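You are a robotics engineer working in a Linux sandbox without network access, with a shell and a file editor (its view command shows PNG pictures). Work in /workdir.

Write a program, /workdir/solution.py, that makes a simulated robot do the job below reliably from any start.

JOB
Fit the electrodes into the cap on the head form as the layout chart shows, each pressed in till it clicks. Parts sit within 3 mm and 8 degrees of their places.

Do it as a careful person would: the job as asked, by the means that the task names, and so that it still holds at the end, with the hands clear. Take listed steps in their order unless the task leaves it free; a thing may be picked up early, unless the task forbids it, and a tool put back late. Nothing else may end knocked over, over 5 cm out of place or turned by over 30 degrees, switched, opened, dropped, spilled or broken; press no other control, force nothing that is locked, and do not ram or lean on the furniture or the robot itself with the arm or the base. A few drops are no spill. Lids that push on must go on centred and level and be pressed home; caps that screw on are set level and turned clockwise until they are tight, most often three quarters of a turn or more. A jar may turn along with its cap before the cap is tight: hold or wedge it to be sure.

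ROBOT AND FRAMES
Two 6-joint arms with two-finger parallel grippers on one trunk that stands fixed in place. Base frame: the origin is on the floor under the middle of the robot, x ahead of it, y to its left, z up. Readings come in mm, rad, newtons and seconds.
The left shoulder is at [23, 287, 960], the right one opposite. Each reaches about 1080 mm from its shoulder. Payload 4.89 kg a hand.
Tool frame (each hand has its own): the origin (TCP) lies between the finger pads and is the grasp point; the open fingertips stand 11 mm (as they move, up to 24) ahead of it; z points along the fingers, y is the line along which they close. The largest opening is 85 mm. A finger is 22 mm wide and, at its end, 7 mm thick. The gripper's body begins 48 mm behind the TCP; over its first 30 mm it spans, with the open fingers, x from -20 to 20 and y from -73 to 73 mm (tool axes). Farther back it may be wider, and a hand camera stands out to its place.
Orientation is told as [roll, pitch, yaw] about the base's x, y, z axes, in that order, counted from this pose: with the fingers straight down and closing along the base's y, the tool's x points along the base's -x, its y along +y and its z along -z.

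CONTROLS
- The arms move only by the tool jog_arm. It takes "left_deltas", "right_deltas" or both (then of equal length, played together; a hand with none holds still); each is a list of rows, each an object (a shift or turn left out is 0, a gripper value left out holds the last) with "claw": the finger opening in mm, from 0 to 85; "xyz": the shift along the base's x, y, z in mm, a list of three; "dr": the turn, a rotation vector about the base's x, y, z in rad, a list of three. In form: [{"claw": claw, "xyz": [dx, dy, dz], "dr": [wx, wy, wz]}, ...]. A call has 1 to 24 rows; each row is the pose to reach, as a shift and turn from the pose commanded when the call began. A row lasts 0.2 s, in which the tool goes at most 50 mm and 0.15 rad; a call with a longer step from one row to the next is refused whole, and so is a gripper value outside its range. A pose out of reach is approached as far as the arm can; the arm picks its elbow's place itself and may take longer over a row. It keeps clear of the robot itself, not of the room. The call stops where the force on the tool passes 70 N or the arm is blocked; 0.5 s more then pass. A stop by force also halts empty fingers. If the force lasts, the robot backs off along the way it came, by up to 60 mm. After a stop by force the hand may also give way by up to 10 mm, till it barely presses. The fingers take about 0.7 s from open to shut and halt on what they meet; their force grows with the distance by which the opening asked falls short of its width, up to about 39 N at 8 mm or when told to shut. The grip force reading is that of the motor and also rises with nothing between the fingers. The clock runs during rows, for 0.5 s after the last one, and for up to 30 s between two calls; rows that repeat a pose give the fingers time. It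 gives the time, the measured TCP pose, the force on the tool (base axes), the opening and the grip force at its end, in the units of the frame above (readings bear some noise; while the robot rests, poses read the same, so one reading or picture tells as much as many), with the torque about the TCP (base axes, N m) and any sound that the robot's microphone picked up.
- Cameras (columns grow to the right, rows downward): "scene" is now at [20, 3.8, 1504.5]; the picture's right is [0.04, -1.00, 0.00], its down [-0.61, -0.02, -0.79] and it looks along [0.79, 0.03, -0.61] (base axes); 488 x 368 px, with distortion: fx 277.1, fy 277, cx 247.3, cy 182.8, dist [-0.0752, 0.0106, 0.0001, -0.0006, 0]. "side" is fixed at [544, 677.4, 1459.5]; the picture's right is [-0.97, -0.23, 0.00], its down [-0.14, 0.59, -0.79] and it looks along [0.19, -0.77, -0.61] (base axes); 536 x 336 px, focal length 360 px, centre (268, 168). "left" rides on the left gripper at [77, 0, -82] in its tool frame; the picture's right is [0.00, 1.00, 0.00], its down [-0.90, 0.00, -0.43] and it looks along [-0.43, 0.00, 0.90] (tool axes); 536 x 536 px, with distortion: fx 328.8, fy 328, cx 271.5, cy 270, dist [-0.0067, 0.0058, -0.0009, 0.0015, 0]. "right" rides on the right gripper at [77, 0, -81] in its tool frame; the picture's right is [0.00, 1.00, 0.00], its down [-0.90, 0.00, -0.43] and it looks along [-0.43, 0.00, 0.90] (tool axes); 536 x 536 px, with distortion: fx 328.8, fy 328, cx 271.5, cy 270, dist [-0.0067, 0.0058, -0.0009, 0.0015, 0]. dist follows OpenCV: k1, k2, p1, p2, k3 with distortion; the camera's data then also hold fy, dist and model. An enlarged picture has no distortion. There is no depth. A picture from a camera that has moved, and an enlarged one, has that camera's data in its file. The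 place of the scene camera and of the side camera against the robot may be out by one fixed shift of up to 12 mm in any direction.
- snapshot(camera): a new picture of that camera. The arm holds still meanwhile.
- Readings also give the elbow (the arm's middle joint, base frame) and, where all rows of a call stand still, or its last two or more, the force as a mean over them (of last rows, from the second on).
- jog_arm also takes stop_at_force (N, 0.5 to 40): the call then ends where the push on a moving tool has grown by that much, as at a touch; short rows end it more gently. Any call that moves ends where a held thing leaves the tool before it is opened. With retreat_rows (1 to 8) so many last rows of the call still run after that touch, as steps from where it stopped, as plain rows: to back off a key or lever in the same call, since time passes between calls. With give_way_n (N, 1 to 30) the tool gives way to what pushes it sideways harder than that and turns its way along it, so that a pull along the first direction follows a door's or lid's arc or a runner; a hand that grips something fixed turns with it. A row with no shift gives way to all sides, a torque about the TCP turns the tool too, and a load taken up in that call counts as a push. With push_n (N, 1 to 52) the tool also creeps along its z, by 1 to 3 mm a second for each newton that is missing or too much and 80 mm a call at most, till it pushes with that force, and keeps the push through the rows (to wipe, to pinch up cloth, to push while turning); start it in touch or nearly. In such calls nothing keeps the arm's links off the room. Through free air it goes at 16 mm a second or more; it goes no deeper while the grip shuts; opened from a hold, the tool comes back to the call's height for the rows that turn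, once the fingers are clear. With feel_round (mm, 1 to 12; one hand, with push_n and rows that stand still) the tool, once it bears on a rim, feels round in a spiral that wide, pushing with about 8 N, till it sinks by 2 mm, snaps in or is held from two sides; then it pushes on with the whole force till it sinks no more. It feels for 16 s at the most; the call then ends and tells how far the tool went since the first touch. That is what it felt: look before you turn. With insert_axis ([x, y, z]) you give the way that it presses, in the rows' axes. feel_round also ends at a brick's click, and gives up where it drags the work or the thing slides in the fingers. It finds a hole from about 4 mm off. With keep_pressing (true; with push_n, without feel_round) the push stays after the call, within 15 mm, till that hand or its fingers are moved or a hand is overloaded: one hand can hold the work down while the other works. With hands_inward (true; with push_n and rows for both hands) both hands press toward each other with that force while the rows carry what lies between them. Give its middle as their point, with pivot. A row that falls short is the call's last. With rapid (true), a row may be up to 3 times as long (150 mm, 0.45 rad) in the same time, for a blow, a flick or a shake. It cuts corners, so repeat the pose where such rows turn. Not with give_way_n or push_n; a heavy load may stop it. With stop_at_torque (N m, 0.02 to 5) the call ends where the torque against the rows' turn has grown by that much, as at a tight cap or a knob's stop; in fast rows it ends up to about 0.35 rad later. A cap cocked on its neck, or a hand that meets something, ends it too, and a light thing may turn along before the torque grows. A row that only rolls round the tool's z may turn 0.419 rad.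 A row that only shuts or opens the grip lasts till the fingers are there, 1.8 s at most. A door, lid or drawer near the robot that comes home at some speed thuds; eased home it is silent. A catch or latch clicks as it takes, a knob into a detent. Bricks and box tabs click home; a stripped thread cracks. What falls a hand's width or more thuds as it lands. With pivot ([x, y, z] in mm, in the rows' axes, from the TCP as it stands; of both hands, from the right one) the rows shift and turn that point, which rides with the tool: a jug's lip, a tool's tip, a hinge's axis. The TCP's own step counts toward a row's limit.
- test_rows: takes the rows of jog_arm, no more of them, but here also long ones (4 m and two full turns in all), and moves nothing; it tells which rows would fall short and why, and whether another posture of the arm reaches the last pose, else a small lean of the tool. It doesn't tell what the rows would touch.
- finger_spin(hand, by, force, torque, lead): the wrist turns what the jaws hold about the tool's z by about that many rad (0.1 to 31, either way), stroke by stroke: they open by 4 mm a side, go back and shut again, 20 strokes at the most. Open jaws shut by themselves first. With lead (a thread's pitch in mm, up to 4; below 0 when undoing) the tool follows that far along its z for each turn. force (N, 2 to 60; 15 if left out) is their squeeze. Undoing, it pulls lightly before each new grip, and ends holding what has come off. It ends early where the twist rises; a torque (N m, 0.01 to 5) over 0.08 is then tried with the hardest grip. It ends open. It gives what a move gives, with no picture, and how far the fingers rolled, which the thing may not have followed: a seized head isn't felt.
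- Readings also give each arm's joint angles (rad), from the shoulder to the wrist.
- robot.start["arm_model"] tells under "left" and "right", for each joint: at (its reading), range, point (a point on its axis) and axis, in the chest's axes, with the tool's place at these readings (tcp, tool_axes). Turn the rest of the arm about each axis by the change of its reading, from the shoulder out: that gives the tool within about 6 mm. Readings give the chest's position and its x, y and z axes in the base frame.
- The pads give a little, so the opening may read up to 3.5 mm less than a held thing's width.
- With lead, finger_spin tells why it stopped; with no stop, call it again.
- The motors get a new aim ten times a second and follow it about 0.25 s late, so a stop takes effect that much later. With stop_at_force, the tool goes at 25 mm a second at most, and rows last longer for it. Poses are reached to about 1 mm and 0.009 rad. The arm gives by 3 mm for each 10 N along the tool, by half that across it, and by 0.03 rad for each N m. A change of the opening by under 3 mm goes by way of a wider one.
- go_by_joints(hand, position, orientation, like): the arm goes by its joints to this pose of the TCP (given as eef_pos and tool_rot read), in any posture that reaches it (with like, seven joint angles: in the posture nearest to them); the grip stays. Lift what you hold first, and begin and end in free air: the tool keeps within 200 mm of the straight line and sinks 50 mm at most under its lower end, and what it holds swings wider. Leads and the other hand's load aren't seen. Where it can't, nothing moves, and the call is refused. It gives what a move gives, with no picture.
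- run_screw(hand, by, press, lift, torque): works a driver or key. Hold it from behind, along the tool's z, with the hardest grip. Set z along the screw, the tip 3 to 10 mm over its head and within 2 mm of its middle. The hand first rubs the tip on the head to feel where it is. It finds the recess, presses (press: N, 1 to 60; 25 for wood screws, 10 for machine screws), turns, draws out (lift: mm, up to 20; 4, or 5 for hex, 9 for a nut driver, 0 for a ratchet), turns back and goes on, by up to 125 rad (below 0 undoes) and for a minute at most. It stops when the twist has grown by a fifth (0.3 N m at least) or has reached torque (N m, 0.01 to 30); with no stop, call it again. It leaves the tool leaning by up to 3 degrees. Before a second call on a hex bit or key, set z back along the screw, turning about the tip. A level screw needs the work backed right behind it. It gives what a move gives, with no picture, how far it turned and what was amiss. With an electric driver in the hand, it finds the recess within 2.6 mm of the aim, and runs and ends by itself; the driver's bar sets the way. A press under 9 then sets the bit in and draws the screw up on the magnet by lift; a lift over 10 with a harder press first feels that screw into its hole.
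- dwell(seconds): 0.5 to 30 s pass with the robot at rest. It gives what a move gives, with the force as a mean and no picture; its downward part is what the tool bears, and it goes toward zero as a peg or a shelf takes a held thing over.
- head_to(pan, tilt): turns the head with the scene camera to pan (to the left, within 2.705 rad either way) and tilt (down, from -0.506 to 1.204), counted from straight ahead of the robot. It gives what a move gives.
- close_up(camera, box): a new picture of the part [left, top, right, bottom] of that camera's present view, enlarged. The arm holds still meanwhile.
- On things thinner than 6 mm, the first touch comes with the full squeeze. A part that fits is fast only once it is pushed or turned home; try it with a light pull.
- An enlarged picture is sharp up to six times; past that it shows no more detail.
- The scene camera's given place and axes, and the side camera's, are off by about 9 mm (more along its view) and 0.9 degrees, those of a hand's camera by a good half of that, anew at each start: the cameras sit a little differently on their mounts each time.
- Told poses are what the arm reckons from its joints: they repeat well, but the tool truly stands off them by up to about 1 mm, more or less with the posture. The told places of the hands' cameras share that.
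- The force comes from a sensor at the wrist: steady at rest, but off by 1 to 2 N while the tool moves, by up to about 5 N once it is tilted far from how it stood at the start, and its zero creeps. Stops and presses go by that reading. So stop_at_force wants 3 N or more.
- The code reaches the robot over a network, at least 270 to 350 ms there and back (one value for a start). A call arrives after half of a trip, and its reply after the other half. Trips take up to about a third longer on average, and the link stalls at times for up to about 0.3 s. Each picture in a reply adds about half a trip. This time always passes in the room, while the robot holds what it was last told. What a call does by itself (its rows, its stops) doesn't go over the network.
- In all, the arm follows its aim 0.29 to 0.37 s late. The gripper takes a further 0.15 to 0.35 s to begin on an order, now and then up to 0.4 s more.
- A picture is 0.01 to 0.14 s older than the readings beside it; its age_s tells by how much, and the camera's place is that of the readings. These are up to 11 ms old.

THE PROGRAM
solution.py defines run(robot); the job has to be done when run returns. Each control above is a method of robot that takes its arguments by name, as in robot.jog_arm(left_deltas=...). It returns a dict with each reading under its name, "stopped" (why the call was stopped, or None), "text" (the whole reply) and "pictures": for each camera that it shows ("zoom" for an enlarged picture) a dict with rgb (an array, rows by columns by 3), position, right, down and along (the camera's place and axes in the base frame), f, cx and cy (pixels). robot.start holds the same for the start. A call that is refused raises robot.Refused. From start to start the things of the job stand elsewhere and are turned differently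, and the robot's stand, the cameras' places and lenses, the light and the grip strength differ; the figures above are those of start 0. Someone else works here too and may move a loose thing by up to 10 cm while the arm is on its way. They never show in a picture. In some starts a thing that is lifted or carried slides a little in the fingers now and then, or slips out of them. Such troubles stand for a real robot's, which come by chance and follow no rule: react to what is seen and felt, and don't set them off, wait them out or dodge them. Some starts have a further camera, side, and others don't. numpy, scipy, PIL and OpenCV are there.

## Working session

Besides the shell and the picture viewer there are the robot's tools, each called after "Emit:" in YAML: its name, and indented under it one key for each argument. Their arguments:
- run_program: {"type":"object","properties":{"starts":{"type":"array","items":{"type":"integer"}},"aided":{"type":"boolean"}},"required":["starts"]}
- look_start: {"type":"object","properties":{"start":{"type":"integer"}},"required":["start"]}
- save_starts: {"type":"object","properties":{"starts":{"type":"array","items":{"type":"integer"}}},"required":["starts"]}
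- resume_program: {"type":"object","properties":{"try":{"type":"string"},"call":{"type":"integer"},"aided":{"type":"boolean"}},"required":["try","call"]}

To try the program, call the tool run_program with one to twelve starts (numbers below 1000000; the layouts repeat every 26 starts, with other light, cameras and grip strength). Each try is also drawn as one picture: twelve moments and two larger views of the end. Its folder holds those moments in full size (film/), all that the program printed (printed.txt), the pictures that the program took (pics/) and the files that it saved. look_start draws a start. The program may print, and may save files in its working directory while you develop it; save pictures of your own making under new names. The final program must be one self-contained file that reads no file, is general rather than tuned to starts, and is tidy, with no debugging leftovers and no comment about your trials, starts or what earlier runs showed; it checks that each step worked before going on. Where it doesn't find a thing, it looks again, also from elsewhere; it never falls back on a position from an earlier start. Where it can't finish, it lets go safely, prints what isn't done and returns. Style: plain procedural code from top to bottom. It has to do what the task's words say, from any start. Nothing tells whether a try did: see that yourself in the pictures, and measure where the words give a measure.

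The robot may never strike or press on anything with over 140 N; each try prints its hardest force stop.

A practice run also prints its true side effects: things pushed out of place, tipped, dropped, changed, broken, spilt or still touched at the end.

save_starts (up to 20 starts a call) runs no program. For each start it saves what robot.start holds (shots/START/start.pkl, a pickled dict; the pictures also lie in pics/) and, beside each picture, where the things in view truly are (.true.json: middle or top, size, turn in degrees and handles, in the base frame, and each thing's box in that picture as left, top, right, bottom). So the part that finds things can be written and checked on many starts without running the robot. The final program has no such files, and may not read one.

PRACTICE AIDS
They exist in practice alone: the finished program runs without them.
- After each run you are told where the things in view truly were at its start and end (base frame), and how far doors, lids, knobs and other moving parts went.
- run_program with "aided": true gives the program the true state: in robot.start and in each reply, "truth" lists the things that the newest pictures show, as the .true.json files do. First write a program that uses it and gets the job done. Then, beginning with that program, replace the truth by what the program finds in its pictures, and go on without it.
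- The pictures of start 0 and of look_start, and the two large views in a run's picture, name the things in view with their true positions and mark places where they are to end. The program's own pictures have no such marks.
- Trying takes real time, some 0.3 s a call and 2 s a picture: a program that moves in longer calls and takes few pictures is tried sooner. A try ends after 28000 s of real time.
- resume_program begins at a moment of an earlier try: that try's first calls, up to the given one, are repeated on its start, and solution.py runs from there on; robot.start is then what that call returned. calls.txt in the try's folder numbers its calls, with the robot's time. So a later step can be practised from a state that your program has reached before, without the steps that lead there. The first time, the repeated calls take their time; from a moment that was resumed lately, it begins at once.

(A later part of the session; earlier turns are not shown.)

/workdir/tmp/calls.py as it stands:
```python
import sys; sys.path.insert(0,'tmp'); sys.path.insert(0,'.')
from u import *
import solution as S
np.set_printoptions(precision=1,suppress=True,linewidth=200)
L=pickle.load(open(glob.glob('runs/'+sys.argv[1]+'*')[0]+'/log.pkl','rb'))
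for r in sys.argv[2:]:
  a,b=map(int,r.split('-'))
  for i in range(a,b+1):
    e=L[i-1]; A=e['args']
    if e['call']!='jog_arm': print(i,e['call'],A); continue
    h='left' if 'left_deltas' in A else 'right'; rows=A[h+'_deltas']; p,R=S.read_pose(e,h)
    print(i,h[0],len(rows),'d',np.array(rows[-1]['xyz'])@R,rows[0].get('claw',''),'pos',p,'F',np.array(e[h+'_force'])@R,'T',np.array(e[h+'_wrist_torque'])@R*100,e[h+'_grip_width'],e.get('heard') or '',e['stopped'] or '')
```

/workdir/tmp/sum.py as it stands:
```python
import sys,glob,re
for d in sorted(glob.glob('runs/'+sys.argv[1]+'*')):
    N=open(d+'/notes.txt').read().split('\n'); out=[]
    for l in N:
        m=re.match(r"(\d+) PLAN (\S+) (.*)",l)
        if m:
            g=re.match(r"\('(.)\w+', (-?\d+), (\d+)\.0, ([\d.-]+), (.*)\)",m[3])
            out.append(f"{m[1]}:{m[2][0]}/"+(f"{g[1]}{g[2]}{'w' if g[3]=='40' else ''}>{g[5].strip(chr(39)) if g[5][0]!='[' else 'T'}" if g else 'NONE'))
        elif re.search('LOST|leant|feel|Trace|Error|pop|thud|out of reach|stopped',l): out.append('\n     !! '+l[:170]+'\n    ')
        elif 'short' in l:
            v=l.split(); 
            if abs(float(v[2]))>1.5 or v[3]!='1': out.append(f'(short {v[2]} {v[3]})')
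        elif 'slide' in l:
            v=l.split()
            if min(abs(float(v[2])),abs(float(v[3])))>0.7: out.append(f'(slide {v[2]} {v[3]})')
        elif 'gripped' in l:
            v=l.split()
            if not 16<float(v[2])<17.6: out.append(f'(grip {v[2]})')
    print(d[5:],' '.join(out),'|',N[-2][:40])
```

Emit:
run_program:
  starts: [84,53,55,56,57,59,60,48,49,50]

```text
start 84: the program ran to its end; ended at 1058 s after 474 calls; force stops 0; side effects: none; picture: runs/014_start84/film.png
truly, at the start (base frame, mm): cap electrode middle [889.0, -211.0, 734.0], turned 122.0 degrees; cap electrode middle [910.0, -249.0, 734.0], turned -12.0 degrees; cap electrode middle [846.0, -24.0, 734.0], turned -161.0 degrees; cap electrode middle [906.0, -344.0, 734.0], turned -40.0 degrees; cap electrode middle [595.0, -99.0, 734.0], turned -60.0 degrees; cap electrode middle [610.0, -314.0, 734.0], turned -117.0 degrees; cap electrode middle [828.0, -419.0, 734.0], turned 33.0 degrees; cap electrode middle [679.0, -365.0, 734.0], turned -20.0 degrees; cap electrode middle [704.0, 52.0, 734.0], turned -73.0 degrees; cap electrode middle [858.0, -88.0, 734.0], turned -79.0 degrees; cap electrode middle [618.0, -208.0, 734.0], turned -122.0 degrees
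truly, at the end (base frame, mm): cap electrode middle [700.0, -280.0, 935.0], turned 66.0 degrees; cap electrode middle [910.0, -285.0, 729.0], turned 1.0 degrees; cap electrode middle [775.0, -280.0, 957.0], turned -70.0 degrees; cap electrode middle [740.0, -347.0, 923.0], turned 99.0 degrees; cap electrode middle [775.0, -348.0, 928.0], turned -75.0 degrees; cap electrode middle [810.0, -347.0, 923.0], turned -158.0 degrees; cap electrode middle [775.0, -317.0, 949.0], turned -119.0 degrees; cap electrode middle [775.0, -242.0, 949.0], turned 8.0 degrees; cap electrode middle [740.0, -213.0, 923.0], turned -115.0 degrees; cap electrode middle [775.0, -211.0, 928.0], turned 7.0 degrees; cap electrode middle [810.0, -213.0, 923.0], turned -83.0 degrees
truly, parts that move: white mailer front wall turns from 90 (shut) to 0 (open) degrees: 0 at the start, 0 to 0 on the way, 0 at the end; white mailer left front ear turns from 90 (shut) to 0 (open) degrees: -0 at the start, -0 to -0 on the way, -0 at the end; white mailer right front ear turns from 90 (shut) to 0 (open) degrees: -0 at the start, -0 to -0 on the way, -0 at the end; white mailer right inner wall turns from 90 (shut) to 0 (open) degrees: 0 at the start, 0 to 0 on the way, 0 at the end; electrode box catch turns from 0 (shut) to 90 (open) degrees: 0 at the start, 0 to 0 on the way, 0 at the end; white mailer right wall top turns from 90 (shut) to 0 (open) degrees: 0 at the start, 0 to 0 on the way, 0 at the end; white mailer right back ear turns from 90 (shut) to 0 (open) degrees: 0 at the start, 0 to 0 on the way, 0 at the end; white mailer right outer wall turns from 90 (shut) to 0 (open) degrees: -0 at the start, -0 to -0 on the way, -0 at the end
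Not done: no yellow electrode is in FCz.

start 53: the program ran to its end; ended at 733 s after 337 calls; force stops 0; side effects: none; picture: runs/014_start53/film.png
truly, at the start (base frame, mm): cap electrode middle [846.0, 214.0, 734.0], turned -129.0 degrees; cap electrode middle [882.0, 13.0, 734.0], turned 179.0 degrees; cap electrode middle [732.0, 275.0, 734.0], turned 67.0 degrees; cap electrode middle [659.0, -115.0, 734.0], turned 84.0 degrees; cap electrode middle [703.0, 51.0, 734.0], turned -27.0 degrees; cap electrode middle [844.0, 45.0, 734.0], turned 36.0 degrees; cap electrode middle [758.0, -210.0, 734.0], turned -41.0 degrees; cap electrode middle [784.0, 38.0, 734.0], turned 11.0 degrees; cap electrode middle [587.0, 76.0, 734.0], turned 90.0 degrees; cap electrode middle [631.0, -64.0, 734.0], turned 84.0 degrees; cap electrode middle [844.0, 134.0, 734.0], turned -79.0 degrees
truly, at the end (base frame, mm): cap electrode middle [700.0, -80.0, 935.0], turned -126.0 degrees; cap electrode middle [735.0, -80.0, 951.0], turned -120.0 degrees; cap electrode middle [775.0, -80.0, 957.0], turned -15.0 degrees; cap electrode middle [775.0, -117.0, 949.0], turned -24.0 degrees; cap electrode middle [775.0, -149.0, 928.0], turned 32.0 degrees; cap electrode middle [740.0, -147.0, 923.0], turned 62.0 degrees; cap electrode middle [810.0, -147.0, 923.0], turned -167.0 degrees; cap electrode middle [775.0, -11.0, 928.0], turned 118.0 degrees; cap electrode middle [775.0, -43.0, 949.0], turned 19.0 degrees; cap electrode middle [740.0, -13.0, 923.0], turned 117.0 degrees; cap electrode middle [810.0, -13.0, 923.0], turned -57.0 degrees
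truly, parts that move: white mailer right inner wall turns from 90 (shut) to 0 (open) degrees: 0 at the start, 0 to 0 on the way, 0 at the end; white mailer right wall top turns from 90 (shut) to 0 (open) degrees: 0 at the start, 0 to 0 on the way, 0 at the end; white mailer right back ear turns from 90 (shut) to 0 (open) degrees: 0 at the start, 0 to 0 on the way, 0 at the end; white mailer right lid wing turns from 90 (shut) to 0 (open) degrees: 0 at the start, 0 to 0 on the way, 0 at the end; electrode box catch turns from 0 (shut) to 90 (open) degrees: 0 at the start, 0 to 0 on the way, 0 at the end; white mailer right outer wall turns from 90 (shut) to 0 (open) degrees: -0 at the start, -0 to -0 on the way, -0 at the end; white mailer right front ear turns from 90 (shut) to 0 (open) degrees: -0 at the start, -0 to -0 on the way, -0 at the end; electrode box lid turns from 0 (shut) to 105 (open) degrees: -0 at the start, -0 to -0 on the way, -0 at the end
All 11 electrodes are fitted and have clicked.

start 55: the program ran to its end; ended at 751 s after 337 calls; force stops 0; side effects: none; picture: runs/014_start55/film.png
truly, at the start (base frame, mm): cap electrode middle [591.0, -72.0, 734.0], turned 2.0 degrees; cap electrode middle [920.0, -243.0, 734.0], turned -98.0 degrees; cap electrode middle [577.0, -182.0, 734.0], turned -110.0 degrees; cap electrode middle [783.0, 50.0, 734.0], turned -121.0 degrees; cap electrode middle [684.0, -159.0, 734.0], turned -77.0 degrees; cap electrode middle [626.0, -140.0, 734.0], turned 164.0 degrees; cap electrode middle [642.0, -59.0, 734.0], turned -8.0 degrees; cap electrode middle [693.0, 217.0, 734.0], turned -17.0 degrees; cap electrode middle [627.0, -192.0, 734.0], turned -103.0 degrees; cap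 electrode middle [603.0, 14.0, 734.0], turned -118.0 degrees; cap electrode middle [839.0, 70.0, 734.0], turned -17.0 degrees
truly, at the end (base frame, mm): cap electrode middle [700.0, -80.0, 935.0], turned -9.0 degrees; cap electrode middle [735.0, -80.0, 951.0], turned -126.0 degrees; cap electrode middle [775.0, -80.0, 957.0], turned -50.0 degrees; cap electrode middle [740.0, -147.0, 923.0], turned -50.0 degrees; cap electrode middle [775.0, -148.0, 928.0], turned -148.0 degrees; cap electrode middle [810.0, -147.0, 923.0], turned 86.0 degrees; cap electrode middle [775.0, -117.0, 949.0], turned -66.0 degrees; cap electrode middle [775.0, -42.0, 949.0], turned -6.0 degrees; cap electrode middle [775.0, -11.0, 928.0], turned -67.0 degrees; cap electrode middle [810.0, -13.0, 923.0], turned -137.0 degrees; cap electrode middle [740.0, -13.0, 923.0], turned 28.0 degrees
truly, parts that move: white mailer right inner wall turns from 90 (shut) to 0 (open) degrees: 0 at the start, 0 to 0 on the way, 0 at the end; white mailer right wall top turns from 90 (shut) to 0 (open) degrees: 0 at the start, 0 to 0 on the way, 0 at the end; white mailer right back ear turns from 90 (shut) to 0 (open) degrees: 0 at the start, 0 to 0 on the way, 0 at the end; white mailer right outer wall turns from 90 (shut) to 0 (open) degrees: -0 at the start, -0 to -0 on the way, -0 at the end; electrode box catch turns from 0 (shut) to 90 (open) degrees: 0 at the start, 0 to 0 on the way, 0 at the end; white mailer right front ear turns from 90 (shut) to 0 (open) degrees: -0 at the start, -0 to -0 on the way, -0 at the end; electrode box lid turns from 0 (shut) to 105 (open) degrees: -0 at the start, -0 to -0 on the way, -0 at the end; white mailer right lid wing turns from 90 (shut) to 0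 (open) degrees: 0 at the start, 0 to 0 on the way, 0 at the end
All 11 electrodes are fitted and have clicked.

start 56: the program ran to its end; ended at 727 s after 324 calls; force stops 0; side effects: none; picture: runs/014_start56/film.png
truly, at the start (base frame, mm): cap electrode middle [735.0, 240.0, 734.0], turned 69.0 degrees; cap electrode middle [395.0, 29.0, 734.0], turned -27.0 degrees; cap electrode middle [586.0, -145.0, 734.0], turned 76.0 degrees; cap electrode middle [470.0, -22.0, 734.0], turned -3.0 degrees; cap electrode middle [594.0, 71.0, 734.0], turned -29.0 degrees; cap electrode middle [543.0, -68.0, 734.0], turned -90.0 degrees; cap electrode middle [616.0, 115.0, 734.0], turned 107.0 degrees; cap electrode middle [538.0, 27.0, 734.0], turned 121.0 degrees; cap electrode middle [502.0, 51.0, 734.0], turned -141.0 degrees; cap electrode middle [606.0, 233.0, 734.0], turned 55.0 degrees; cap electrode middle [817.0, 189.0, 734.0], turned -39.0 degrees
truly, at the end (base frame, mm): cap electrode middle [580.0, 14.0, 935.0], turned 8.0 degrees; cap electrode middle [605.0, -11.0, 951.0], turned -38.0 degrees; cap electrode middle [633.0, -39.0, 957.0], turned 65.0 degrees; cap electrode middle [610.0, -112.0, 923.0], turned -30.0 degrees; cap electrode middle [584.0, -87.0, 928.0], turned -32.0 degrees; cap electrode middle [560.0, -61.0, 923.0], turned 46.0 degrees; cap electrode middle [606.0, -65.0, 949.0], turned 177.0 degrees; cap electrode middle [655.0, 33.0, 923.0], turned -148.0 degrees; cap electrode middle [705.0, -17.0, 923.0], turned -100.0 degrees; cap electrode middle [659.0, -13.0, 949.0], turned 138.0 degrees; cap electrode middle [681.0, 9.0, 928.0], turned -62.0 degrees
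truly, parts that move: white mailer right inner wall turns from 90 (shut) to 0 (open) degrees: 0 at the start, 0 to 0 on the way, 0 at the end; electrode box catch turns from 0 (shut) to 90 (open) degrees: 0 at the start, 0 to 0 on the way, 0 at the end; electrode box lid turns from 0 (shut) to 105 (open) degrees: -0 at the start, -0 to -0 on the way, -0 at the end; white mailer right back ear turns from 90 (shut) to 0 (open) degrees: 0 at the start, 0 to 0 on the way, 0 at the end; white mailer right outer wall turns from 90 (shut) to 0 (open) degrees: -0 at the start, -0 to -0 on the way, -0 at the end; white mailer right lid wing turns from 90 (shut) to 0 (open) degrees: 0 at the start, 0 to 0 on the way, 0 at the end; white mailer right front ear turns from 90 (shut) to 0 (open) degrees: -0 at the start, -0 to -0 on the way, -0 at the end; white mailer right wall top turns from 90 (shut) to 0 (open) degrees: 0 at the start, 0 to 0 on the way, 0 at the end
All 11 electrodes are fitted and have clicked.

start 57: the program ran to its end; ended at 738 s after 344 calls; force stops 0; side effects: none; picture: runs/014_start57/film.png
truly, at the start (base frame, mm): cap electrode middle [944.0, 105.0, 734.0], turned -4.0 degrees; cap electrode middle [721.0, 20.0, 734.0], turned -23.0 degrees; cap electrode middle [778.0, 310.0, 734.0], turned -28.0 degrees; cap electrode middle [890.0, -163.0, 734.0], turned -26.0 degrees; cap electrode middle [770.0, -136.0, 734.0], turned 108.0 degrees; cap electrode middle [901.0, 110.0, 734.0], turned 49.0 degrees; cap electrode middle [637.0, -136.0, 734.0], turned -132.0 degrees; cap electrode middle [693.0, 75.0, 734.0], turned -84.0 degrees; cap electrode middle [710.0, -82.0, 734.0], turned 30.0 degrees; cap electrode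 middle [641.0, -86.0, 734.0], turned 66.0 degrees; cap electrode middle [774.0, 230.0, 734.0], turned 99.0 degrees
truly, at the end (base frame, mm): cap electrode middle [750.0, -30.0, 935.0], turned 40.0 degrees; cap electrode middle [785.0, -30.0, 951.0], turned -3.0 degrees; cap electrode middle [825.0, -30.0, 957.0], turned -89.0 degrees; cap electrode middle [825.0, -99.0, 928.0], turned -112.0 degrees; cap electrode middle [825.0, -67.0, 949.0], turned -50.0 degrees; cap electrode middle [790.0, -97.0, 923.0], turned 26.0 degrees; cap electrode middle [860.0, -97.0, 923.0], turned -175.0 degrees; cap electrode middle [825.0, 7.0, 949.0], turned -127.0 degrees; cap electrode middle [790.0, 37.0, 923.0], turned -1.0 degrees; cap electrode middle [860.0, 37.0, 923.0], turned 165.0 degrees; cap electrode middle [825.0, 39.0, 928.0], turned 179.0 degrees
truly, parts that move: white mailer right inner wall turns from 90 (shut) to 0 (open) degrees: 0 at the start, 0 to 0 on the way, 0 at the end; white mailer right wall top turns from 90 (shut) to 0 (open) degrees: 0 at the start, 0 to 0 on the way, 0 at the end; white mailer right back ear turns from 90 (shut) to 0 (open) degrees: 0 at the start, 0 to 0 on the way, 0 at the end; white mailer right lid wing turns from 90 (shut) to 0 (open) degrees: 0 at the start, 0 to 0 on the way, 0 at the end; electrode box catch turns from 0 (shut) to 90 (open) degrees: 0 at the start, 0 to 0 on the way, 0 at the end; electrode box lid turns from 0 (shut) to 105 (open) degrees: -0 at the start, -0 to -0 on the way, -0 at the end; stapler arm turns from 0 (shut) to 9 (open) degrees: -0 at the start, -0 to -0 on the way, -0 at the end; white mailer right outer wall turns from 90 (shut) to 0 (open) degrees: -0 at the start, -0 to -0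 on the way, -0 at the end
All 11 electrodes are fitted and have clicked.

start 59: the program ran to its end; ended at 711 s after 334 calls; force stops 0; side effects: none; picture: runs/014_start59/film.png
truly, at the start (base frame, mm): cap electrode middle [862.0, 198.0, 734.0], turned -52.0 degrees; cap electrode middle [707.0, -193.0, 734.0], turned 66.0 degrees; cap electrode middle [655.0, -48.0, 734.0], turned -14.0 degrees; cap electrode middle [625.0, -7.0, 734.0], turned -23.0 degrees; cap electrode middle [528.0, -87.0, 734.0], turned -176.0 degrees; cap electrode middle [666.0, 51.0, 734.0], turned 94.0 degrees; cap electrode middle [697.0, -238.0, 734.0], turned -136.0 degrees; cap electrode middle [746.0, 118.0, 734.0], turned -31.0 degrees; cap electrode middle [804.0, 202.0, 734.0], turned 147.0 degrees; cap electrode middle [700.0, 88.0, 734.0], turned 3.0 degrees; cap electrode middle [566.0, -61.0, 734.0], turned 123.0 degrees
truly, at the end (base frame, mm): cap electrode middle [721.0, -57.0, 935.0], turned -82.0 degrees; cap electrode middle [746.0, -82.0, 951.0], turned 94.0 degrees; cap electrode middle [774.0, -110.0, 957.0], turned -54.0 degrees; cap electrode middle [748.0, -136.0, 949.0], turned 7.0 degrees; cap electrode middle [752.0, -182.0, 923.0], turned 168.0 degrees; cap electrode middle [726.0, -158.0, 928.0], turned -23.0 degrees; cap electrode middle [702.0, -132.0, 923.0], turned 150.0 degrees; cap electrode middle [847.0, -87.0, 923.0], turned 70.0 degrees; cap electrode middle [823.0, -61.0, 928.0], turned 137.0 degrees; cap electrode middle [801.0, -83.0, 949.0], turned -16.0 degrees; cap electrode middle [797.0, -37.0, 923.0], turned 93.0 degrees
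truly, parts that move: electrode box catch turns from 0 (shut) to 90 (open) degrees: 0 at the start, 0 to 0 on the way, 0 at the end; electrode box lid turns from 0 (shut) to 105 (open) degrees: -0 at the start, -0 to -0 on the way, -0 at the end; white mailer right inner wall turns from 90 (shut) to 0 (open) degrees: 0 at the start, 0 to 0 on the way, 0 at the end; white mailer right outer wall turns from 90 (shut) to 0 (open) degrees: -0 at the start, -0 to -0 on the way, -0 at the end; white mailer right front ear turns from 90 (shut) to 0 (open) degrees: -0 at the start, -0 to -0 on the way, -0 at the end; white mailer right back ear turns from 90 (shut) to 0 (open) degrees: 0 at the start, 0 to 0 on the way, 0 at the end; white mailer front wall turns from 90 (shut) to 0 (open) degrees: 0 at the start, 0 to 0 on the way, 0 at the end; white mailer right lid wing turns from 90 (shut) to 0 (open) degrees: 0 at the start, 0 to 0 on the way, 0 at the end
All 11 electrodes are fitted and have clicked.

start 60: the program ran to its end; ended at 788 s after 390 calls; force stops 0; side effects: none; picture: runs/014_start60/film.png
truly, at the start (base frame, mm): cap electrode middle [647.0, 193.0, 734.0], turned 178.0 degrees; cap electrode middle [620.0, 308.0, 734.0], turned 109.0 degrees; cap electrode middle [825.0, 411.0, 734.0], turned -31.0 degrees; cap electrode middle [572.0, 258.0, 734.0], turned -17.0 degrees; cap electrode middle [659.0, 19.0, 734.0], turned 46.0 degrees; cap electrode middle [850.0, 182.0, 734.0], turned -170.0 degrees; cap electrode middle [714.0, 162.0, 734.0], turned -71.0 degrees; cap electrode middle [535.0, 513.0, 734.0], turned -126.0 degrees; cap electrode middle [522.0, 446.0, 734.0], turned 179.0 degrees; cap electrode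 middle [766.0, 381.0, 734.0], turned -98.0 degrees; cap electrode middle [630.0, 385.0, 734.0], turned -180.0 degrees
truly, at the end (base frame, mm): cap electrode middle [650.0, 270.0, 935.0], turned -15.0 degrees; cap electrode middle [685.0, 270.0, 951.0], turned -48.0 degrees; cap electrode middle [725.0, 270.0, 957.0], turned -91.0 degrees; cap electrode middle [760.0, 203.0, 923.0], turned -48.0 degrees; cap electrode middle [690.0, 203.0, 923.0], turned 143.0 degrees; cap electrode middle [725.0, 201.0, 928.0], turned -172.0 degrees; cap electrode middle [725.0, 233.0, 949.0], turned 169.0 degrees; cap electrode middle [760.0, 337.0, 923.0], turned -159.0 degrees; cap electrode middle [725.0, 307.0, 949.0], turned -92.0 degrees; cap electrode middle [690.0, 337.0, 923.0], turned 8.0 degrees; cap electrode middle [725.0, 339.0, 928.0], turned -90.0 degrees
truly, parts that move: white mailer right inner wall turns from 90 (shut) to 0 (open) degrees: 0 at the start, 0 to 0 on the way, 0 at the end; white mailer right wall top turns from 90 (shut) to 0 (open) degrees: 0 at the start, 0 to 0 on the way, 0 at the end; white mailer right back ear turns from 90 (shut) to 0 (open) degrees: 0 at the start, 0 to 0 on the way, 0 at the end; white mailer right outer wall turns from 90 (shut) to 0 (open) degrees: -0 at the start, -0 to -0 on the way, -0 at the end; electrode box catch turns from 0 (shut) to 90 (open) degrees: 0 at the start, 0 to 0 on the way, 0 at the end; electrode box lid turns from 0 (shut) to 105 (open) degrees: -0 at the start, -0 to -0 on the way, -0 at the end; white mailer right front ear turns from 90 (shut) to 0 (open) degrees: -0 at the start, -0 to -0 on the way, -0 at the end; white mailer right lid wing turns from 90 (shut) to 0 (open) degrees: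 0 at the start, 0 to 0 on the way, 0 at the end
All 11 electrodes are fitted and have clicked.

start 48: the program ran to its end; ended at 730 s after 358 calls; force stops 0; side effects: none; picture: runs/014_start48/film.png
truly, at the start (base frame, mm): cap electrode middle [883.0, 111.0, 734.0], turned 135.0 degrees; cap electrode middle [591.0, -223.0, 734.0], turned 76.0 degrees; cap electrode middle [725.0, -199.0, 734.0], turned 170.0 degrees; cap electrode middle [843.0, -196.0, 734.0], turned 170.0 degrees; cap electrode middle [648.0, -21.0, 734.0], turned 144.0 degrees; cap electrode middle [589.0, 39.0, 734.0], turned -82.0 degrees; cap electrode middle [587.0, -39.0, 734.0], turned -66.0 degrees; cap electrode middle [656.0, -170.0, 734.0], turned 170.0 degrees; cap electrode middle [689.0, 205.0, 734.0], turned 18.0 degrees; cap electrode middle [581.0, -100.0, 734.0], turned -87.0 degrees; cap electrode middle [717.0, 22.0, 734.0], turned 93.0 degrees
truly, at the end (base frame, mm): cap electrode middle [700.0, -80.0, 935.0], turned 130.0 degrees; cap electrode middle [735.0, -80.0, 951.0], turned 77.0 degrees; cap electrode middle [775.0, -80.0, 957.0], turned 139.0 degrees; cap electrode middle [740.0, -147.0, 923.0], turned 85.0 degrees; cap electrode middle [775.0, -117.0, 949.0], turned 106.0 degrees; cap electrode middle [810.0, -147.0, 923.0], turned -133.0 degrees; cap electrode middle [775.0, -149.0, 928.0], turned -84.0 degrees; cap electrode middle [775.0, -11.0, 928.0], turned -173.0 degrees; cap electrode middle [810.0, -13.0, 923.0], turned 15.0 degrees; cap electrode middle [775.0, -43.0, 949.0], turned -45.0 degrees; cap electrode middle [740.0, -13.0, 923.0], turned 166.0 degrees
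truly, parts that move: white mailer right inner wall turns from 90 (shut) to 0 (open) degrees: 0 at the start, 0 to 0 on the way, 0 at the end; white mailer right wall top turns from 90 (shut) to 0 (open) degrees: 0 at the start, 0 to 0 on the way, 0 at the end; white mailer right back ear turns from 90 (shut) to 0 (open) degrees: 0 at the start, 0 to 0 on the way, 0 at the end; white mailer right outer wall turns from 90 (shut) to 0 (open) degrees: -0 at the start, -0 to -0 on the way, -0 at the end; electrode box catch turns from 0 (shut) to 90 (open) degrees: 0 at the start, 0 to 0 on the way, 0 at the end; white mailer right front ear turns from 90 (shut) to 0 (open) degrees: -0 at the start, -0 to -0 on the way, -0 at the end; electrode box lid turns from 0 (shut) to 105 (open) degrees: -0 at the start, -0 to -0 on the way, -0 at the end; white mailer right lid wing turns from 90 (shut) to 0 (open) degrees: 0 at the start, 0 to 0 on the way, 0 at the end
All 11 electrodes are fitted and have clicked.

start 49: the program ran to its end; ended at 781 s after 349 calls; force stops 0; side effects: none; picture: runs/014_start49/film.png
truly, at the start (base frame, mm): cap electrode middle [702.0, -179.0, 734.0], turned 69.0 degrees; cap electrode middle [572.0, -319.0, 734.0], turned 94.0 degrees; cap electrode middle [593.0, -95.0, 734.0], turned -3.0 degrees; cap electrode middle [694.0, -330.0, 734.0], turned -54.0 degrees; cap electrode middle [636.0, -37.0, 734.0], turned -57.0 degrees; cap electrode middle [581.0, -224.0, 734.0], turned 65.0 degrees; cap electrode middle [566.0, -268.0, 734.0], turned 33.0 degrees; cap electrode middle [840.0, 53.0, 734.0], turned 107.0 degrees; cap electrode middle [725.0, 43.0, 734.0], turned -116.0 degrees; cap electrode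 middle [596.0, -143.0, 734.0], turned 103.0 degrees; cap electrode middle [679.0, 239.0, 734.0], turned -58.0 degrees
truly, at the end (base frame, mm): cap electrode middle [700.0, -80.0, 935.0], turned -13.0 degrees; cap electrode middle [735.0, -80.0, 951.0], turned -175.0 degrees; cap electrode middle [775.0, -80.0, 957.0], turned -32.0 degrees; cap electrode middle [740.0, -147.0, 923.0], turned 34.0 degrees; cap electrode middle [775.0, -148.0, 928.0], turned -58.0 degrees; cap electrode middle [810.0, -147.0, 923.0], turned -13.0 degrees; cap electrode middle [775.0, -117.0, 949.0], turned 154.0 degrees; cap electrode middle [775.0, -42.0, 949.0], turned 109.0 degrees; cap electrode middle [740.0, -13.0, 923.0], turned 2.0 degrees; cap electrode middle [775.0, -11.0, 928.0], turned -171.0 degrees; cap electrode middle [810.0, -13.0, 923.0], turned -19.0 degrees
truly, parts that move: white mailer right inner wall turns from 90 (shut) to 0 (open) degrees: 0 at the start, 0 to 0 on the way, 0 at the end; white mailer right wall top turns from 90 (shut) to 0 (open) degrees: 0 at the start, 0 to 0 on the way, 0 at the end; white mailer right back ear turns from 90 (shut) to 0 (open) degrees: 0 at the start, 0 to 0 on the way, 0 at the end; white mailer right outer wall turns from 90 (shut) to 0 (open) degrees: -0 at the start, -0 to -0 on the way, -0 at the end; electrode box catch turns from 0 (shut) to 90 (open) degrees: 0 at the start, 0 to 0 on the way, 0 at the end; white mailer right front ear turns from 90 (shut) to 0 (open) degrees: -0 at the start, -0 to -0 on the way, -0 at the end; electrode box lid turns from 0 (shut) to 105 (open) degrees: -0 at the start, -0 to -0 on the way, -0 at the end; white mailer right lid wing turns from 90 (shut) to 0 (open)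 degrees: 0 at the start, 0 to 0 on the way, 0 at the end
All 11 electrodes are fitted and have clicked.

start 50: the program ran to its end; ended at 680 s after 319 calls; force stops 0; side effects: none; picture: runs/014_start50/film.png
truly, at the start (base frame, mm): cap electrode middle [876.0, 100.0, 734.0], turned -163.0 degrees; cap electrode middle [646.0, 117.0, 734.0], turned 72.0 degrees; cap electrode middle [737.0, 76.0, 734.0], turned -100.0 degrees; cap electrode middle [612.0, -116.0, 734.0], turned -174.0 degrees; cap electrode middle [671.0, 58.0, 734.0], turned -5.0 degrees; cap electrode middle [671.0, -41.0, 734.0], turned -121.0 degrees; cap electrode middle [928.0, -218.0, 734.0], turned 12.0 degrees; cap electrode middle [699.0, 10.0, 734.0], turned -134.0 degrees; cap electrode middle [895.0, 175.0, 734.0], turned 47.0 degrees; cap electrode middle [621.0, -10.0, 734.0], turned 123.0 degrees; cap electrode middle [796.0, -142.0, 734.0], turned 16.0 degrees
truly, at the end (base frame, mm): cap electrode middle [750.0, -30.0, 935.0], turned -100.0 degrees; cap electrode middle [785.0, -30.0, 951.0], turned 82.0 degrees; cap electrode middle [825.0, -30.0, 957.0], turned 9.0 degrees; cap electrode middle [825.0, -67.0, 949.0], turned -114.0 degrees; cap electrode middle [825.0, -98.0, 928.0], turned 4.0 degrees; cap electrode middle [790.0, -97.0, 923.0], turned -175.0 degrees; cap electrode middle [860.0, -97.0, 923.0], turned -15.0 degrees; cap electrode middle [825.0, 39.0, 928.0], turned -44.0 degrees; cap electrode middle [860.0, 37.0, 923.0], turned 112.0 degrees; cap electrode middle [825.0, 8.0, 949.0], turned 41.0 degrees; cap electrode middle [790.0, 37.0, 923.0], turned -12.0 degrees
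truly, parts that move: white mailer right inner wall turns from 90 (shut) to 0 (open) degrees: 0 at the start, 0 to 0 on the way, 0 at the end; white mailer right wall top turns from 90 (shut) to 0 (open) degrees: 0 at the start, 0 to 0 on the way, 0 at the end; white mailer right back ear turns from 90 (shut) to 0 (open) degrees: 0 at the start, 0 to 0 on the way, 0 at the end; white mailer right outer wall turns from 90 (shut) to 0 (open) degrees: -0 at the start, -0 to -0 on the way, -0 at the end; white mailer right lid wing turns from 90 (shut) to 0 (open) degrees: 0 at the start, 0 to 0 on the way, 0 at the end; electrode box catch turns from 0 (shut) to 90 (open) degrees: 0 at the start, 0 to 0 on the way, 0 at the end; electrode box lid turns from 0 (shut) to 105 (open) degrees: -0 at the start, -0 to -0 on the way, -0 at the end; stapler arm turns from 0 (shut) to 9 (open) degrees: -0 at the start, -0 to -0 on the way, -0 at the end
All 11 electrodes are fitted and have clicked.
```

```bash
cd /workdir && python3 tmp/sum.py 014 | cut -c1-420 | grep -v '^ *$'; grep -n "PLAN\|anyhow\|standing\|search\|gripped\|before" runs/014_start84/notes.txt | cut -c1-130 | sed -n '1,16p;44,100p'
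```

```text
014_start48 92:r/r0>CP3 116:b/l0>CP4 141:r/r0>C3 164:r/r-15>C1 (slide -2.42 -0.77) 187:g/r-15>Cz 210:b/r-15>C2 234:b/r-30>C4 (slide -9.9 -1.65) 262:r/r-15>FC3 286:b/l-15>FC4 (slide -1.11 -1.66) 308:y/l0>FCz (slide -1.27 -1.22) 334:o/l0>Fz | 358 real 791.03 cpu 65.11
014_start49 79:b/l0>CP4 103:r/r0>CP3 (slide 1.39 1.18) (short 1.77 1) 127:b/l0>C4 152:b/l-15>C2 175:g/l-15>Cz 201:r/r0>C1 (slide 1.03 0.97) 226:r/r-15>C3 (slide 0.75 1.64) 249:b/l-15>FC4 (slide -3.7 -1.14) 273:r/r0>FC3 (slide 1.38 11.4) 297:y/r0>FCz 322:o/r-15>Fz (slide 1.31 1.29) | 349 real 830.51 cpu 52.02
014_start50 56:r/r-15>CP3 (slide -1.41 -1.34) 79:b/l-15>CP4 (slide -0.74 -1.39) 105:r/r0>C3 129:r/r0>C1 151:g/r-15>Cz 176:b/l0>C2 (slide -0.8 -0.98) 198:b/l-15>C4 (slide -1.51 -1.57) 224:r/r-15>FC3 245:b/r-15>FC4 (slide -0.94 -1.29) (short -1.79 1) 269:y/r0>FCz (slide -0.84 -0.89) 294:o/l-15>Fz | 319 real 715.36 cpu 46.72
014_start53 64:r/r-15>CP3 92:b/l0>CP4 (short 1.54 1) 118:r/r-15>C3 142:r/r-30>C1 166:g/l-15>Cz (slide 1.51 1.33) 191:b/l0>C2 (slide 1.34 1.35) 215:b/l-15>C4 238:r/l-30>FC3 267:b/l-15>FC4 (slide 1.27 1.03) 290:y/l-15>FCz 314:o/l0>Fz (slide 0.84 3.31) | 337 real 772.28 cpu 49.98
014_start55 68:r/r0>CP3 (slide -0.99 0.72) 91:b/l0>CP4 114:r/r-15>C3 139:r/r-30>C1 166:g/r0>Cz 188:b/r-15>C2 214:b/r-30>C4 239:r/l-30>FC3 265:b/l0>FC4 (slide 0.92 4.36) 288:y/r0>FCz 312:o/r0>Fz | 337 real 780.48 cpu 51.63
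014_start56 72:b/l-30>CP4 94:b/l0>C4 116:b/l0>C2 (slide -0.89 -1.22) 137:b/l-30>FC4 161:g/r-15>Cz 182:r/r0>CP3 204:r/l0>C1 228:y/l0>FCz (slide -1.07 -0.9) 251:r/l-30>C3 273:o/l0>Fz 298:r/l-30>FC3 | 324 real 846.87 cpu 57.09
014_start57 88:b/l-15>CP4 113:r/r-15>CP3 (slide -0.88 -1.09) 136:b/l0>C4 (slide 0.71 2.15) 160:r/r-15>C3 (slide -0.8 -1.18) 184:b/l0>C2 206:r/r-15>C1 230:g/l-15>Cz 252:r/l-30>FC3 274:b/l-15>FC4 (slide -1.41 -2.17) (short -1.67 1) 295:y/l-30>FCz 320:o/l-15>Fz (slide -1.58 -1.69) | 344 real 774. cpu 48.13
014_start59 69:b/l55>CP4 (slide 1.15 2.34) 92:b/l-30>C4 115:b/l-30>C2 (slide -5.56 -1.44) 141:b/l-15>FC4 (slide -0.74 -1.) 165:g/l-15>Cz 189:r/r0>CP3 (slide 1.27 1.35) 211:r/r0>C1 (slide 1.88 1.51) 232:y/r-30>FCz 258:r/r0>C3 283:o/l0>Fz 308:r/l-15>FC3 | 334 real 764.73 cpu 50.15
014_start60 60:r/l-15>CP3 84:b/l0>CP4 (slide -0.89 -1.48) 107:r/l15>C3 131:r/l-30>C1 157:g/l0>Cz 180:b/l0>C2 205:b/l0>C4 (slide -0.89 -1.95) 228:r/l0>FC3 251:b/l-15>FC4 (slide -0.84 -1.32) 275:y/l-30>FCz 285:y/NONE 288:o/l-30>Fz 315:y/l0w>T 340:y/r60>T 367:y/l0>FCz | 390 real 858.62 cpu 55.4
014_start84 65:y/r-15>T (grip 0.) 74:N/NONE 77:r/r-15>CP3 102:b/r-30>CP4 (slide -1.15 -1.54) 127:r/r0>C3 (slide -1.13 2.46) 150:r/r0>C1 176:g/r-15>Cz 200:b/r-15>C2 222:b/r-30>C4 246:r/r30>FC3 270:b/r0>FC4 (slide -0.99 -2.72) 292:y/NONE 298:o/l-45>Fz 327:y/NONE 388:y/NONE 393:y/NONE 398:y/NONE 403:y/NONE | 474 real 1087.96 cpu 72.34
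19:57 search [ -0.53,-61.2 ] 354 bbbbgorrry
20:59 search [ 6.01,63.55] 328 bbbbgorrry
21:62 search [34.19,35.77] 309 bbbbgorrrry
22:65 standing 0.15 [ 910.7 ,-249.27, 738.4 ] 1.
23:65 PLAN yellow ('right', -15, 29.0, 2.8, [591.0, -150.0, 738.0])
24:67 before [ 0.06, 0.44, 0.11,-0.6 ]
25:70 gripped 0. [-0.6, 0.1, 1. ] [-0.1 , 0.39, 0.09]
26:74 PLAN None None
27:77 standing 0.06 [ 610.96,-314.08, 738.4 ] 1.
28:77 PLAN red ('right', -15, 29.0, 0.7, 'CP3')
29:79 before [ 0.01, 0.  , 0.07,-0.03]
30:82 gripped 16.8 [ 0.2,-0.2, 1.1] [-0.72, 0.06, 0.04]
41:102 standing 0.08 [ 618.13,-208.14, 738.4 ] 1.
42:102 PLAN blue ('right', -30, 29.0, 1.0, 'CP4')
43:104 before [ 0.18, 0.08,-0.1 , 0.06]
44:107 gripped 16.8 [ 0.5,-0.1, 0.8] [-0.8 , 0.01, 1.14]
144:275 gripped 16.8 [-0.1, 0.4, 1.2] [-1.94, 0.1 , 0.1 ]
155:290 standing 0.88 [ 911.54,-279.29, 738.4 ] 1.
156:292 anyhow 0.21 [ 911.15,-280.14,   8.3 ] [ 0.03,-1.  , 0.03] [-0.34, -1.0]
157:292 PLAN yellow None
158:298 standing 0.06 [ 888.81,-211.85, 738.18] 1.
159:298 PLAN orange ('left', -45, 29.0, 2.8, 'Fz')
160:301 before [-0.1 , 0.3 , 0.69, 0.17]
161:304 gripped 16.8 [-3.8, 0.2,-3.5] [-0.67, 0.81, 0.31]
172:322 search [-21.98,-30.8 ] 251 by
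173:327 anyhow 0.22 [ 911.25,-280.28,   7.7 ] [ 0.03,-1.  ,-0.04] [-0.73, -0.51]
174:327 PLAN yellow None
175:329 search [-43.81, 39.64] 247 by
176:331 search [-61.17, 22.5 ] 246 by
177:333 search [-68.,  0.] 244 by
178:335 search [ 175.  ,-234.38] 205 y
179:337 search [ -13.89,-336.11] 174 y
180:339 search [-337.5 , -53.12] 137 y
181:341 search [ 335.,-115.] 132 y
182:343 search [-325.  ,-233.33] 117 y
183:345 search [ 362.5,-100. ] 114 y
184:347 search [-386.36, 125.  ] 90 y
185:351 search [189.49,393.47] 85 y
186:356 search [ 400.,-100.] 82 by
187:360 search [-331.  , 325.25] 59 by
188:362 search [  3.47,483.82] 36 by
189:365 search [-100.  ,-533.33] 28 by
190:367 search [-465.62,-290.62] 17 by
191:370 search [156.33,563.09] 11 by
192:374 search [ 287.5,-525. ] 9 y
193:378 search [-449.81, 409.54] 1 y
194:380 search [-249.94, 600.31] 0 y
195:388 anyhow 0.2 [ 910.74,-280.2 ,   8.09] [ 0.02,-1.  ,-0.03] [-0.58, -0.64]
196:388 PLAN yellow None
197:393 anyhow 0.22 [ 911.12,-280.22,   8.12] [ 0.02,-1.  ,-0.03] [-0.67, -0.52]
198:393 PLAN yellow None
199:398 anyhow 0.23 [ 911.24,-280.21,   8.39] [ 0.02,-1.  ,-0.02] [-0.52, -0.62]
200:398 PLAN yellow None
201:403 anyhow 0.2 [ 911.18,-280.29,   8.51] [ 0.02,-1.  ,-0.01] [-0.52, -0.61]
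202:403 PLAN yellow None
203:405 search [  0.  ,-60.71] 352 y
204:407 search [-4.9 ,69.86] 328 y
205:409 search [-25.36,-32.71] 304 y
206:411 search [23.8 ,42.37] 294 y
207:413 search [-21.15, 39.64] 290 y
208:415 search [68.,-0.] 284 y
209:417 search [  34.09,-284.09] 251 y
210:419 search [ 280.77,-130.77] 235 y
211:421 search [ 275.  ,-166.67] 231 y
212:423 search [-129.17,-335.42] 198 y
213:426 search [-107.65, 334.62] 161 y
214:430 search [ 268.75,-212.5 ] 151 y
215:433 search [-340.63, 150.  ] 110 y
216:435 search [ 362.5,-100. ] 109 y
217:437 search [-397.22,-147.22] 82 y
218:441 search [190.2 ,400.62] 80 y
219:446 search [ 400.,-100.] 77 by
220:448 search [-318.75,-384.38] 55 by
```

```bash
cd /workdir && python3 tmp/calls.py 014_start84 63-75 | cut -c1-200; cat tmp/show.py; ls runs/014_start84/pics | sed -n '1,60p' | tr '\n' ' '; python3 tmp/calls.py 014_start60 275-288 | cut -c1-200; grep -n "^2[78][0-9] " runs/014_start60/notes.txt | cut -c1-150
```

```text
63 r 6 d [-56.3 114.6 -48.1]  pos [ 884.1 -274.5  970.8] F [ 0.7 -0.2 -0.4] T [-8.  -8.5  0.8] 28.8  
64 snapshot {'camera': 'right'}
65 close_up {'camera': 'right', 'box': [221, 212, 310, 301]}
66 r 12 d [ 83.4  15.4 132.8]  pos [ 914.8 -236.4  822. ] F [ 0.1 -0.6 -1.3] T [-10.3  -2.9  -1.4] 28.8  
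67 close_up {'camera': 'right', 'box': [163, 148, 359, 344]}
68 r 11 d [-0.1 -0.2 46.2]  pos [ 911.2 -247.2  777.3] F [ 0.1 -0.3 -0.7] T [-9.2 -2.   1.4] 28.8  
69 r 8 d [ 4.7  0.  17.4]  pos [ 911.  -247.3  759.3] F [ 0.3 -0.9 -1. ] T [-16.6  -2.7  -0.7] 28.8  
70 r 3 d [0. 0. 0.] 0.0 pos [ 911.  -247.3  759.3] F [-0.4 -0.6 -0.9] T [-8.5  7.2 -0.8] 0.0  
71 r 3 d [0. 0. 0.] 29.0 pos [ 911.  -247.3  759.3] F [ 0.2 -0.8 -0.6] T [-13.3  -1.9  -1.6] 28.8  
72 r 5 d [ -4.5   0.2 -62.4]  pos [ 914.6 -236.9  821.2] F [ 0.1 -0.6 -0.2] T [-9.4  0.3  1.5] 28.8  
73 r 15 d [  1.7  37.5 -95.8]  pos [ 937.6 -306.3  893.4] F [ 1.3 -0.7 -0.9] T [-10.6 -17.9  -1.3] 28.8  
74 snapshot {'camera': 'right'}
75 r 16 d [-303.3 -228.5   -8.1]  pos [ 564.  -358.4  856.1] F [ 1.2 -0.1 -1. ] T [ -3.8 -13.4   1.4] 28.8  
import sys; sys.path.insert(0,'tmp'); sys.path.insert(0,'.')
from u import *
import solution as S
ims=[]
for a in sys.argv[1:]:
    if '_' in a: L,P=runlog(glob.glob('runs/'+a)[0]); name=a.split('start')[-1]; continue
    m=a.endswith('m'); i=int(a.rstrip('m')); i=min(k for k in P if k>=i)
    w=pickle.loads(P[i][0]['world']); c=P[i][0]['args']['camera']
    if P[i][0]['call']=='snapshot': w=pickle.loads(L[min(i,len(L)-1)]['world'])
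    v=S.make_view(w,c,pic(P,i)); v['masks']=S.colour_masks(v['image']); im=u8(v)
    if m:
        for k,col in zip(S.COLOURS,((255,255,255),(0,255,255),(255,0,255),(255,0,0),(255,255,0))):
            cs,_=cv2.findContours(np.uint8(v['masks'][k]),cv2.RETR_LIST,cv2.CHAIN_APPROX_NONE); im=np.ascontiguousarray(im); cv2.drawContours(im,cs,-1,col,1)
    ims.append(lab(cv2.resize(im,(480,480),interpolation=cv2.INTER_AREA),f'{name} {i}'))
save('a',mont(ims,min(4,len(ims))))
000_left.json 000_left.png 000_right.json 000_right.png 000_scene.json 000_scene.png 000_side.json 000_side.png 006_scene.json 006_scene.png 007_zoom.json 007_zoom.png 008_scene.json 008_scene.png 009_zoom.json 009_zoom.png 011_right.json 011_right.png 012_zoom.json 012_zoom.png 017_zoom.json 017_zoom.png 023_zoom.json 023_zoom.png 027_zoom.json 027_zoom.png 031_zoom.json 031_zoom.png 034_zoom.json 034_zoom.png 040_left.json 040_left.png 041_zoom.json 041_zoom.png 045_zoom.json 045_zoom.png 048_zoom.json 048_zoom.png 052_zoom.json 052_zoom.png 055_zoom.json 055_zoom.png 057_zoom.json 057_zoom.png 064_right.json 064_right.png 065_zoom.json 065_zoom.png 071_left.json 071_left.png 072_zoom.json 072_zoom.png 076_right.json 076_right.png 078_right.json 078_right.png 082_right.json 082_right.png 085_right.json 085_right.png 275 close_up {'camera': 'left', 'box': [216, 101, 318, 204]}
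276 l 3 d [0. 0. 0.] 29.0 pos [620.4 380.9 915.2] F [ 1.   0.2 -0.1] T [  4.8 -18.    1.8] 29.7  
277 l 20 d [ 28.2 -47.3  88.5]  pos [596.6 329.7 828.2] F [-0.  -2.5  0.3] T [-38.    4.9   6. ] 29.7  
278 l 3 d [ 1.4  4.7 12.6]  pos [603.2 328.6 816.1] F [-0.3 -2.3  0. ] T [-35.8  10.    4.2] 29.7  
279 close_up {'camera': 'left', 'box': [160, 131, 367, 339]}
280 snapshot {'camera': 'left'}
281 l 15 d [-51.5 -37.1 -46.7]  pos [536.2 314.3 855.2] F [-0.8 -0.4 -0. ] T [-0.7 13.4 -0.1] 29.7  
282 snapshot {'camera': 'left'}
283 close_up {'camera': 'left', 'box': [206, 98, 337, 229]}
284 l 8 d [71.1 48.4 -1.7]  pos [584.1 385.  844.7] F [-1.6 -0.3 -0.2] T [-4.  26.   0.6] 29.7  
285 close_up {'camera': 'left', 'box': [203, 195, 328, 319]}
286 l 9 d [-143.5  179.8  -92.6]  pos [600.8 147.3 914.4] F [-0.3 -0.4  0.4] T [-2.4  6.4  1.7] 29.7  
287 snapshot {'camera': 'left'}
288 close_up {'camera': 'left', 'box': [216, 111, 318, 213]}
149:275 standing 0.07 [620.05,307.  ,738.53] 1.
150:275 PLAN yellow ('left', -30, 29.0, 1.7, 'FCz')
151:279 before None
152:283 standing 0.86 [584.14,355.39,738.53] 1.
153:285 anyhow 0.24 [584.16,355.31,  8.31] [ 0.6 ,-0.8 , 0.02] [0.88, 0.87]
154:285 PLAN yellow None
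155:288 standing 0.12 [647.39,191.96,738.53] 1.
156:288 PLAN orange ('left', -30, 29.0, 1.5, 'Fz')
```

```bash
cd /workdir && python3 tmp/show.py 014_start84 65 67 74 290 014_start60 275 279 280 283; for r in 011_start43 011_start44 011_start54; do grep -n -B3 -A4 "gripped 0\." runs/$r/notes.txt | cut -c1-130; done; head -3 runs/014_start84/calls.txt | cut -c1-200; sed -n 64,72p runs/014_start84/calls.txt | cut -c1-160
```

```text
91-173 standing 0.08 [615.  ,464.15,738.68] 1.
92-173 PLAN blue ('left', 0, 29.0, 0.3, 'C2')
93-175 before [ 0.69,-0.01,-0.05, 2.55]
94:178 gripped 0. [-0.5,-0.2,-0.1] [ 0.64, 1.4 ,-0.19]
95-183 standing 0.1 [852.8 ,387.25,738.68] 1.
96-183 PLAN blue ('left', -30, 29.0, 2.3, 'C2')
97-186 before [0.21,0.17,0.48,0.27]
98-189 gripped 16.7 [-0.6, 0.5, 0.8] [ 1.19,-0.48,-0.1 ]
108-210 standing 0.04 [ 840.43,-234.58, 738.04] 1.
109-210 PLAN red ('right', -15, 29.0, 1.2, 'C3')
110-214 before [ 0.11,-0.13,-0.09, 0.06]
111:217 gripped 0. [ 0.1, 0.1,-0.1] [ 0.39,-0.12, 0.12]
112-221 PLAN None None
113-224 standing 0.89 [ 927.2 ,-202.92, 738.04] 1.
114-226 anyhow 0.14 [ 927.28,-202.56,   8.41] [-0.94,-0.34,-0.05] [0.78, 0.6]
115-226 PLAN red None
19-56 standing 0.08 [ 873.63,-305.64, 737.63] 1.
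20-56 PLAN red ('right', 0, 29.0, 0.5, 'CP3')
21-59 before [-0.06,-0.45, 0.19, 0.35]
22:62 gripped 0. [-0.2, 0.1, 1.2] [0.86,0.23,0.27]
23-67 standing 0.06 [ 606.95,-155.29, 737.63] 1.
24-67 PLAN red ('right', 0, 29.0, 0.5, 'CP3')
25-69 before [-0.36,-0.13, 0.48, 0.23]
26-72 gripped 16.8 [-0.4,-0.4, 0.6] [0.99,0.47,0.76]
1 2.8 s jog_arm
2 5.3 s jog_arm
3 7.5 s jog_arm
64 162.2 s snapshot
65 162.9 s close_up
66 167.8 s jog_arm
67 168.2 s close_up
68 171.6 s jog_arm
69 174.2 s jog_arm
70 176.3 s jog_arm
71 178.8 s jog_arm
72 180.7 s jog_arm
```

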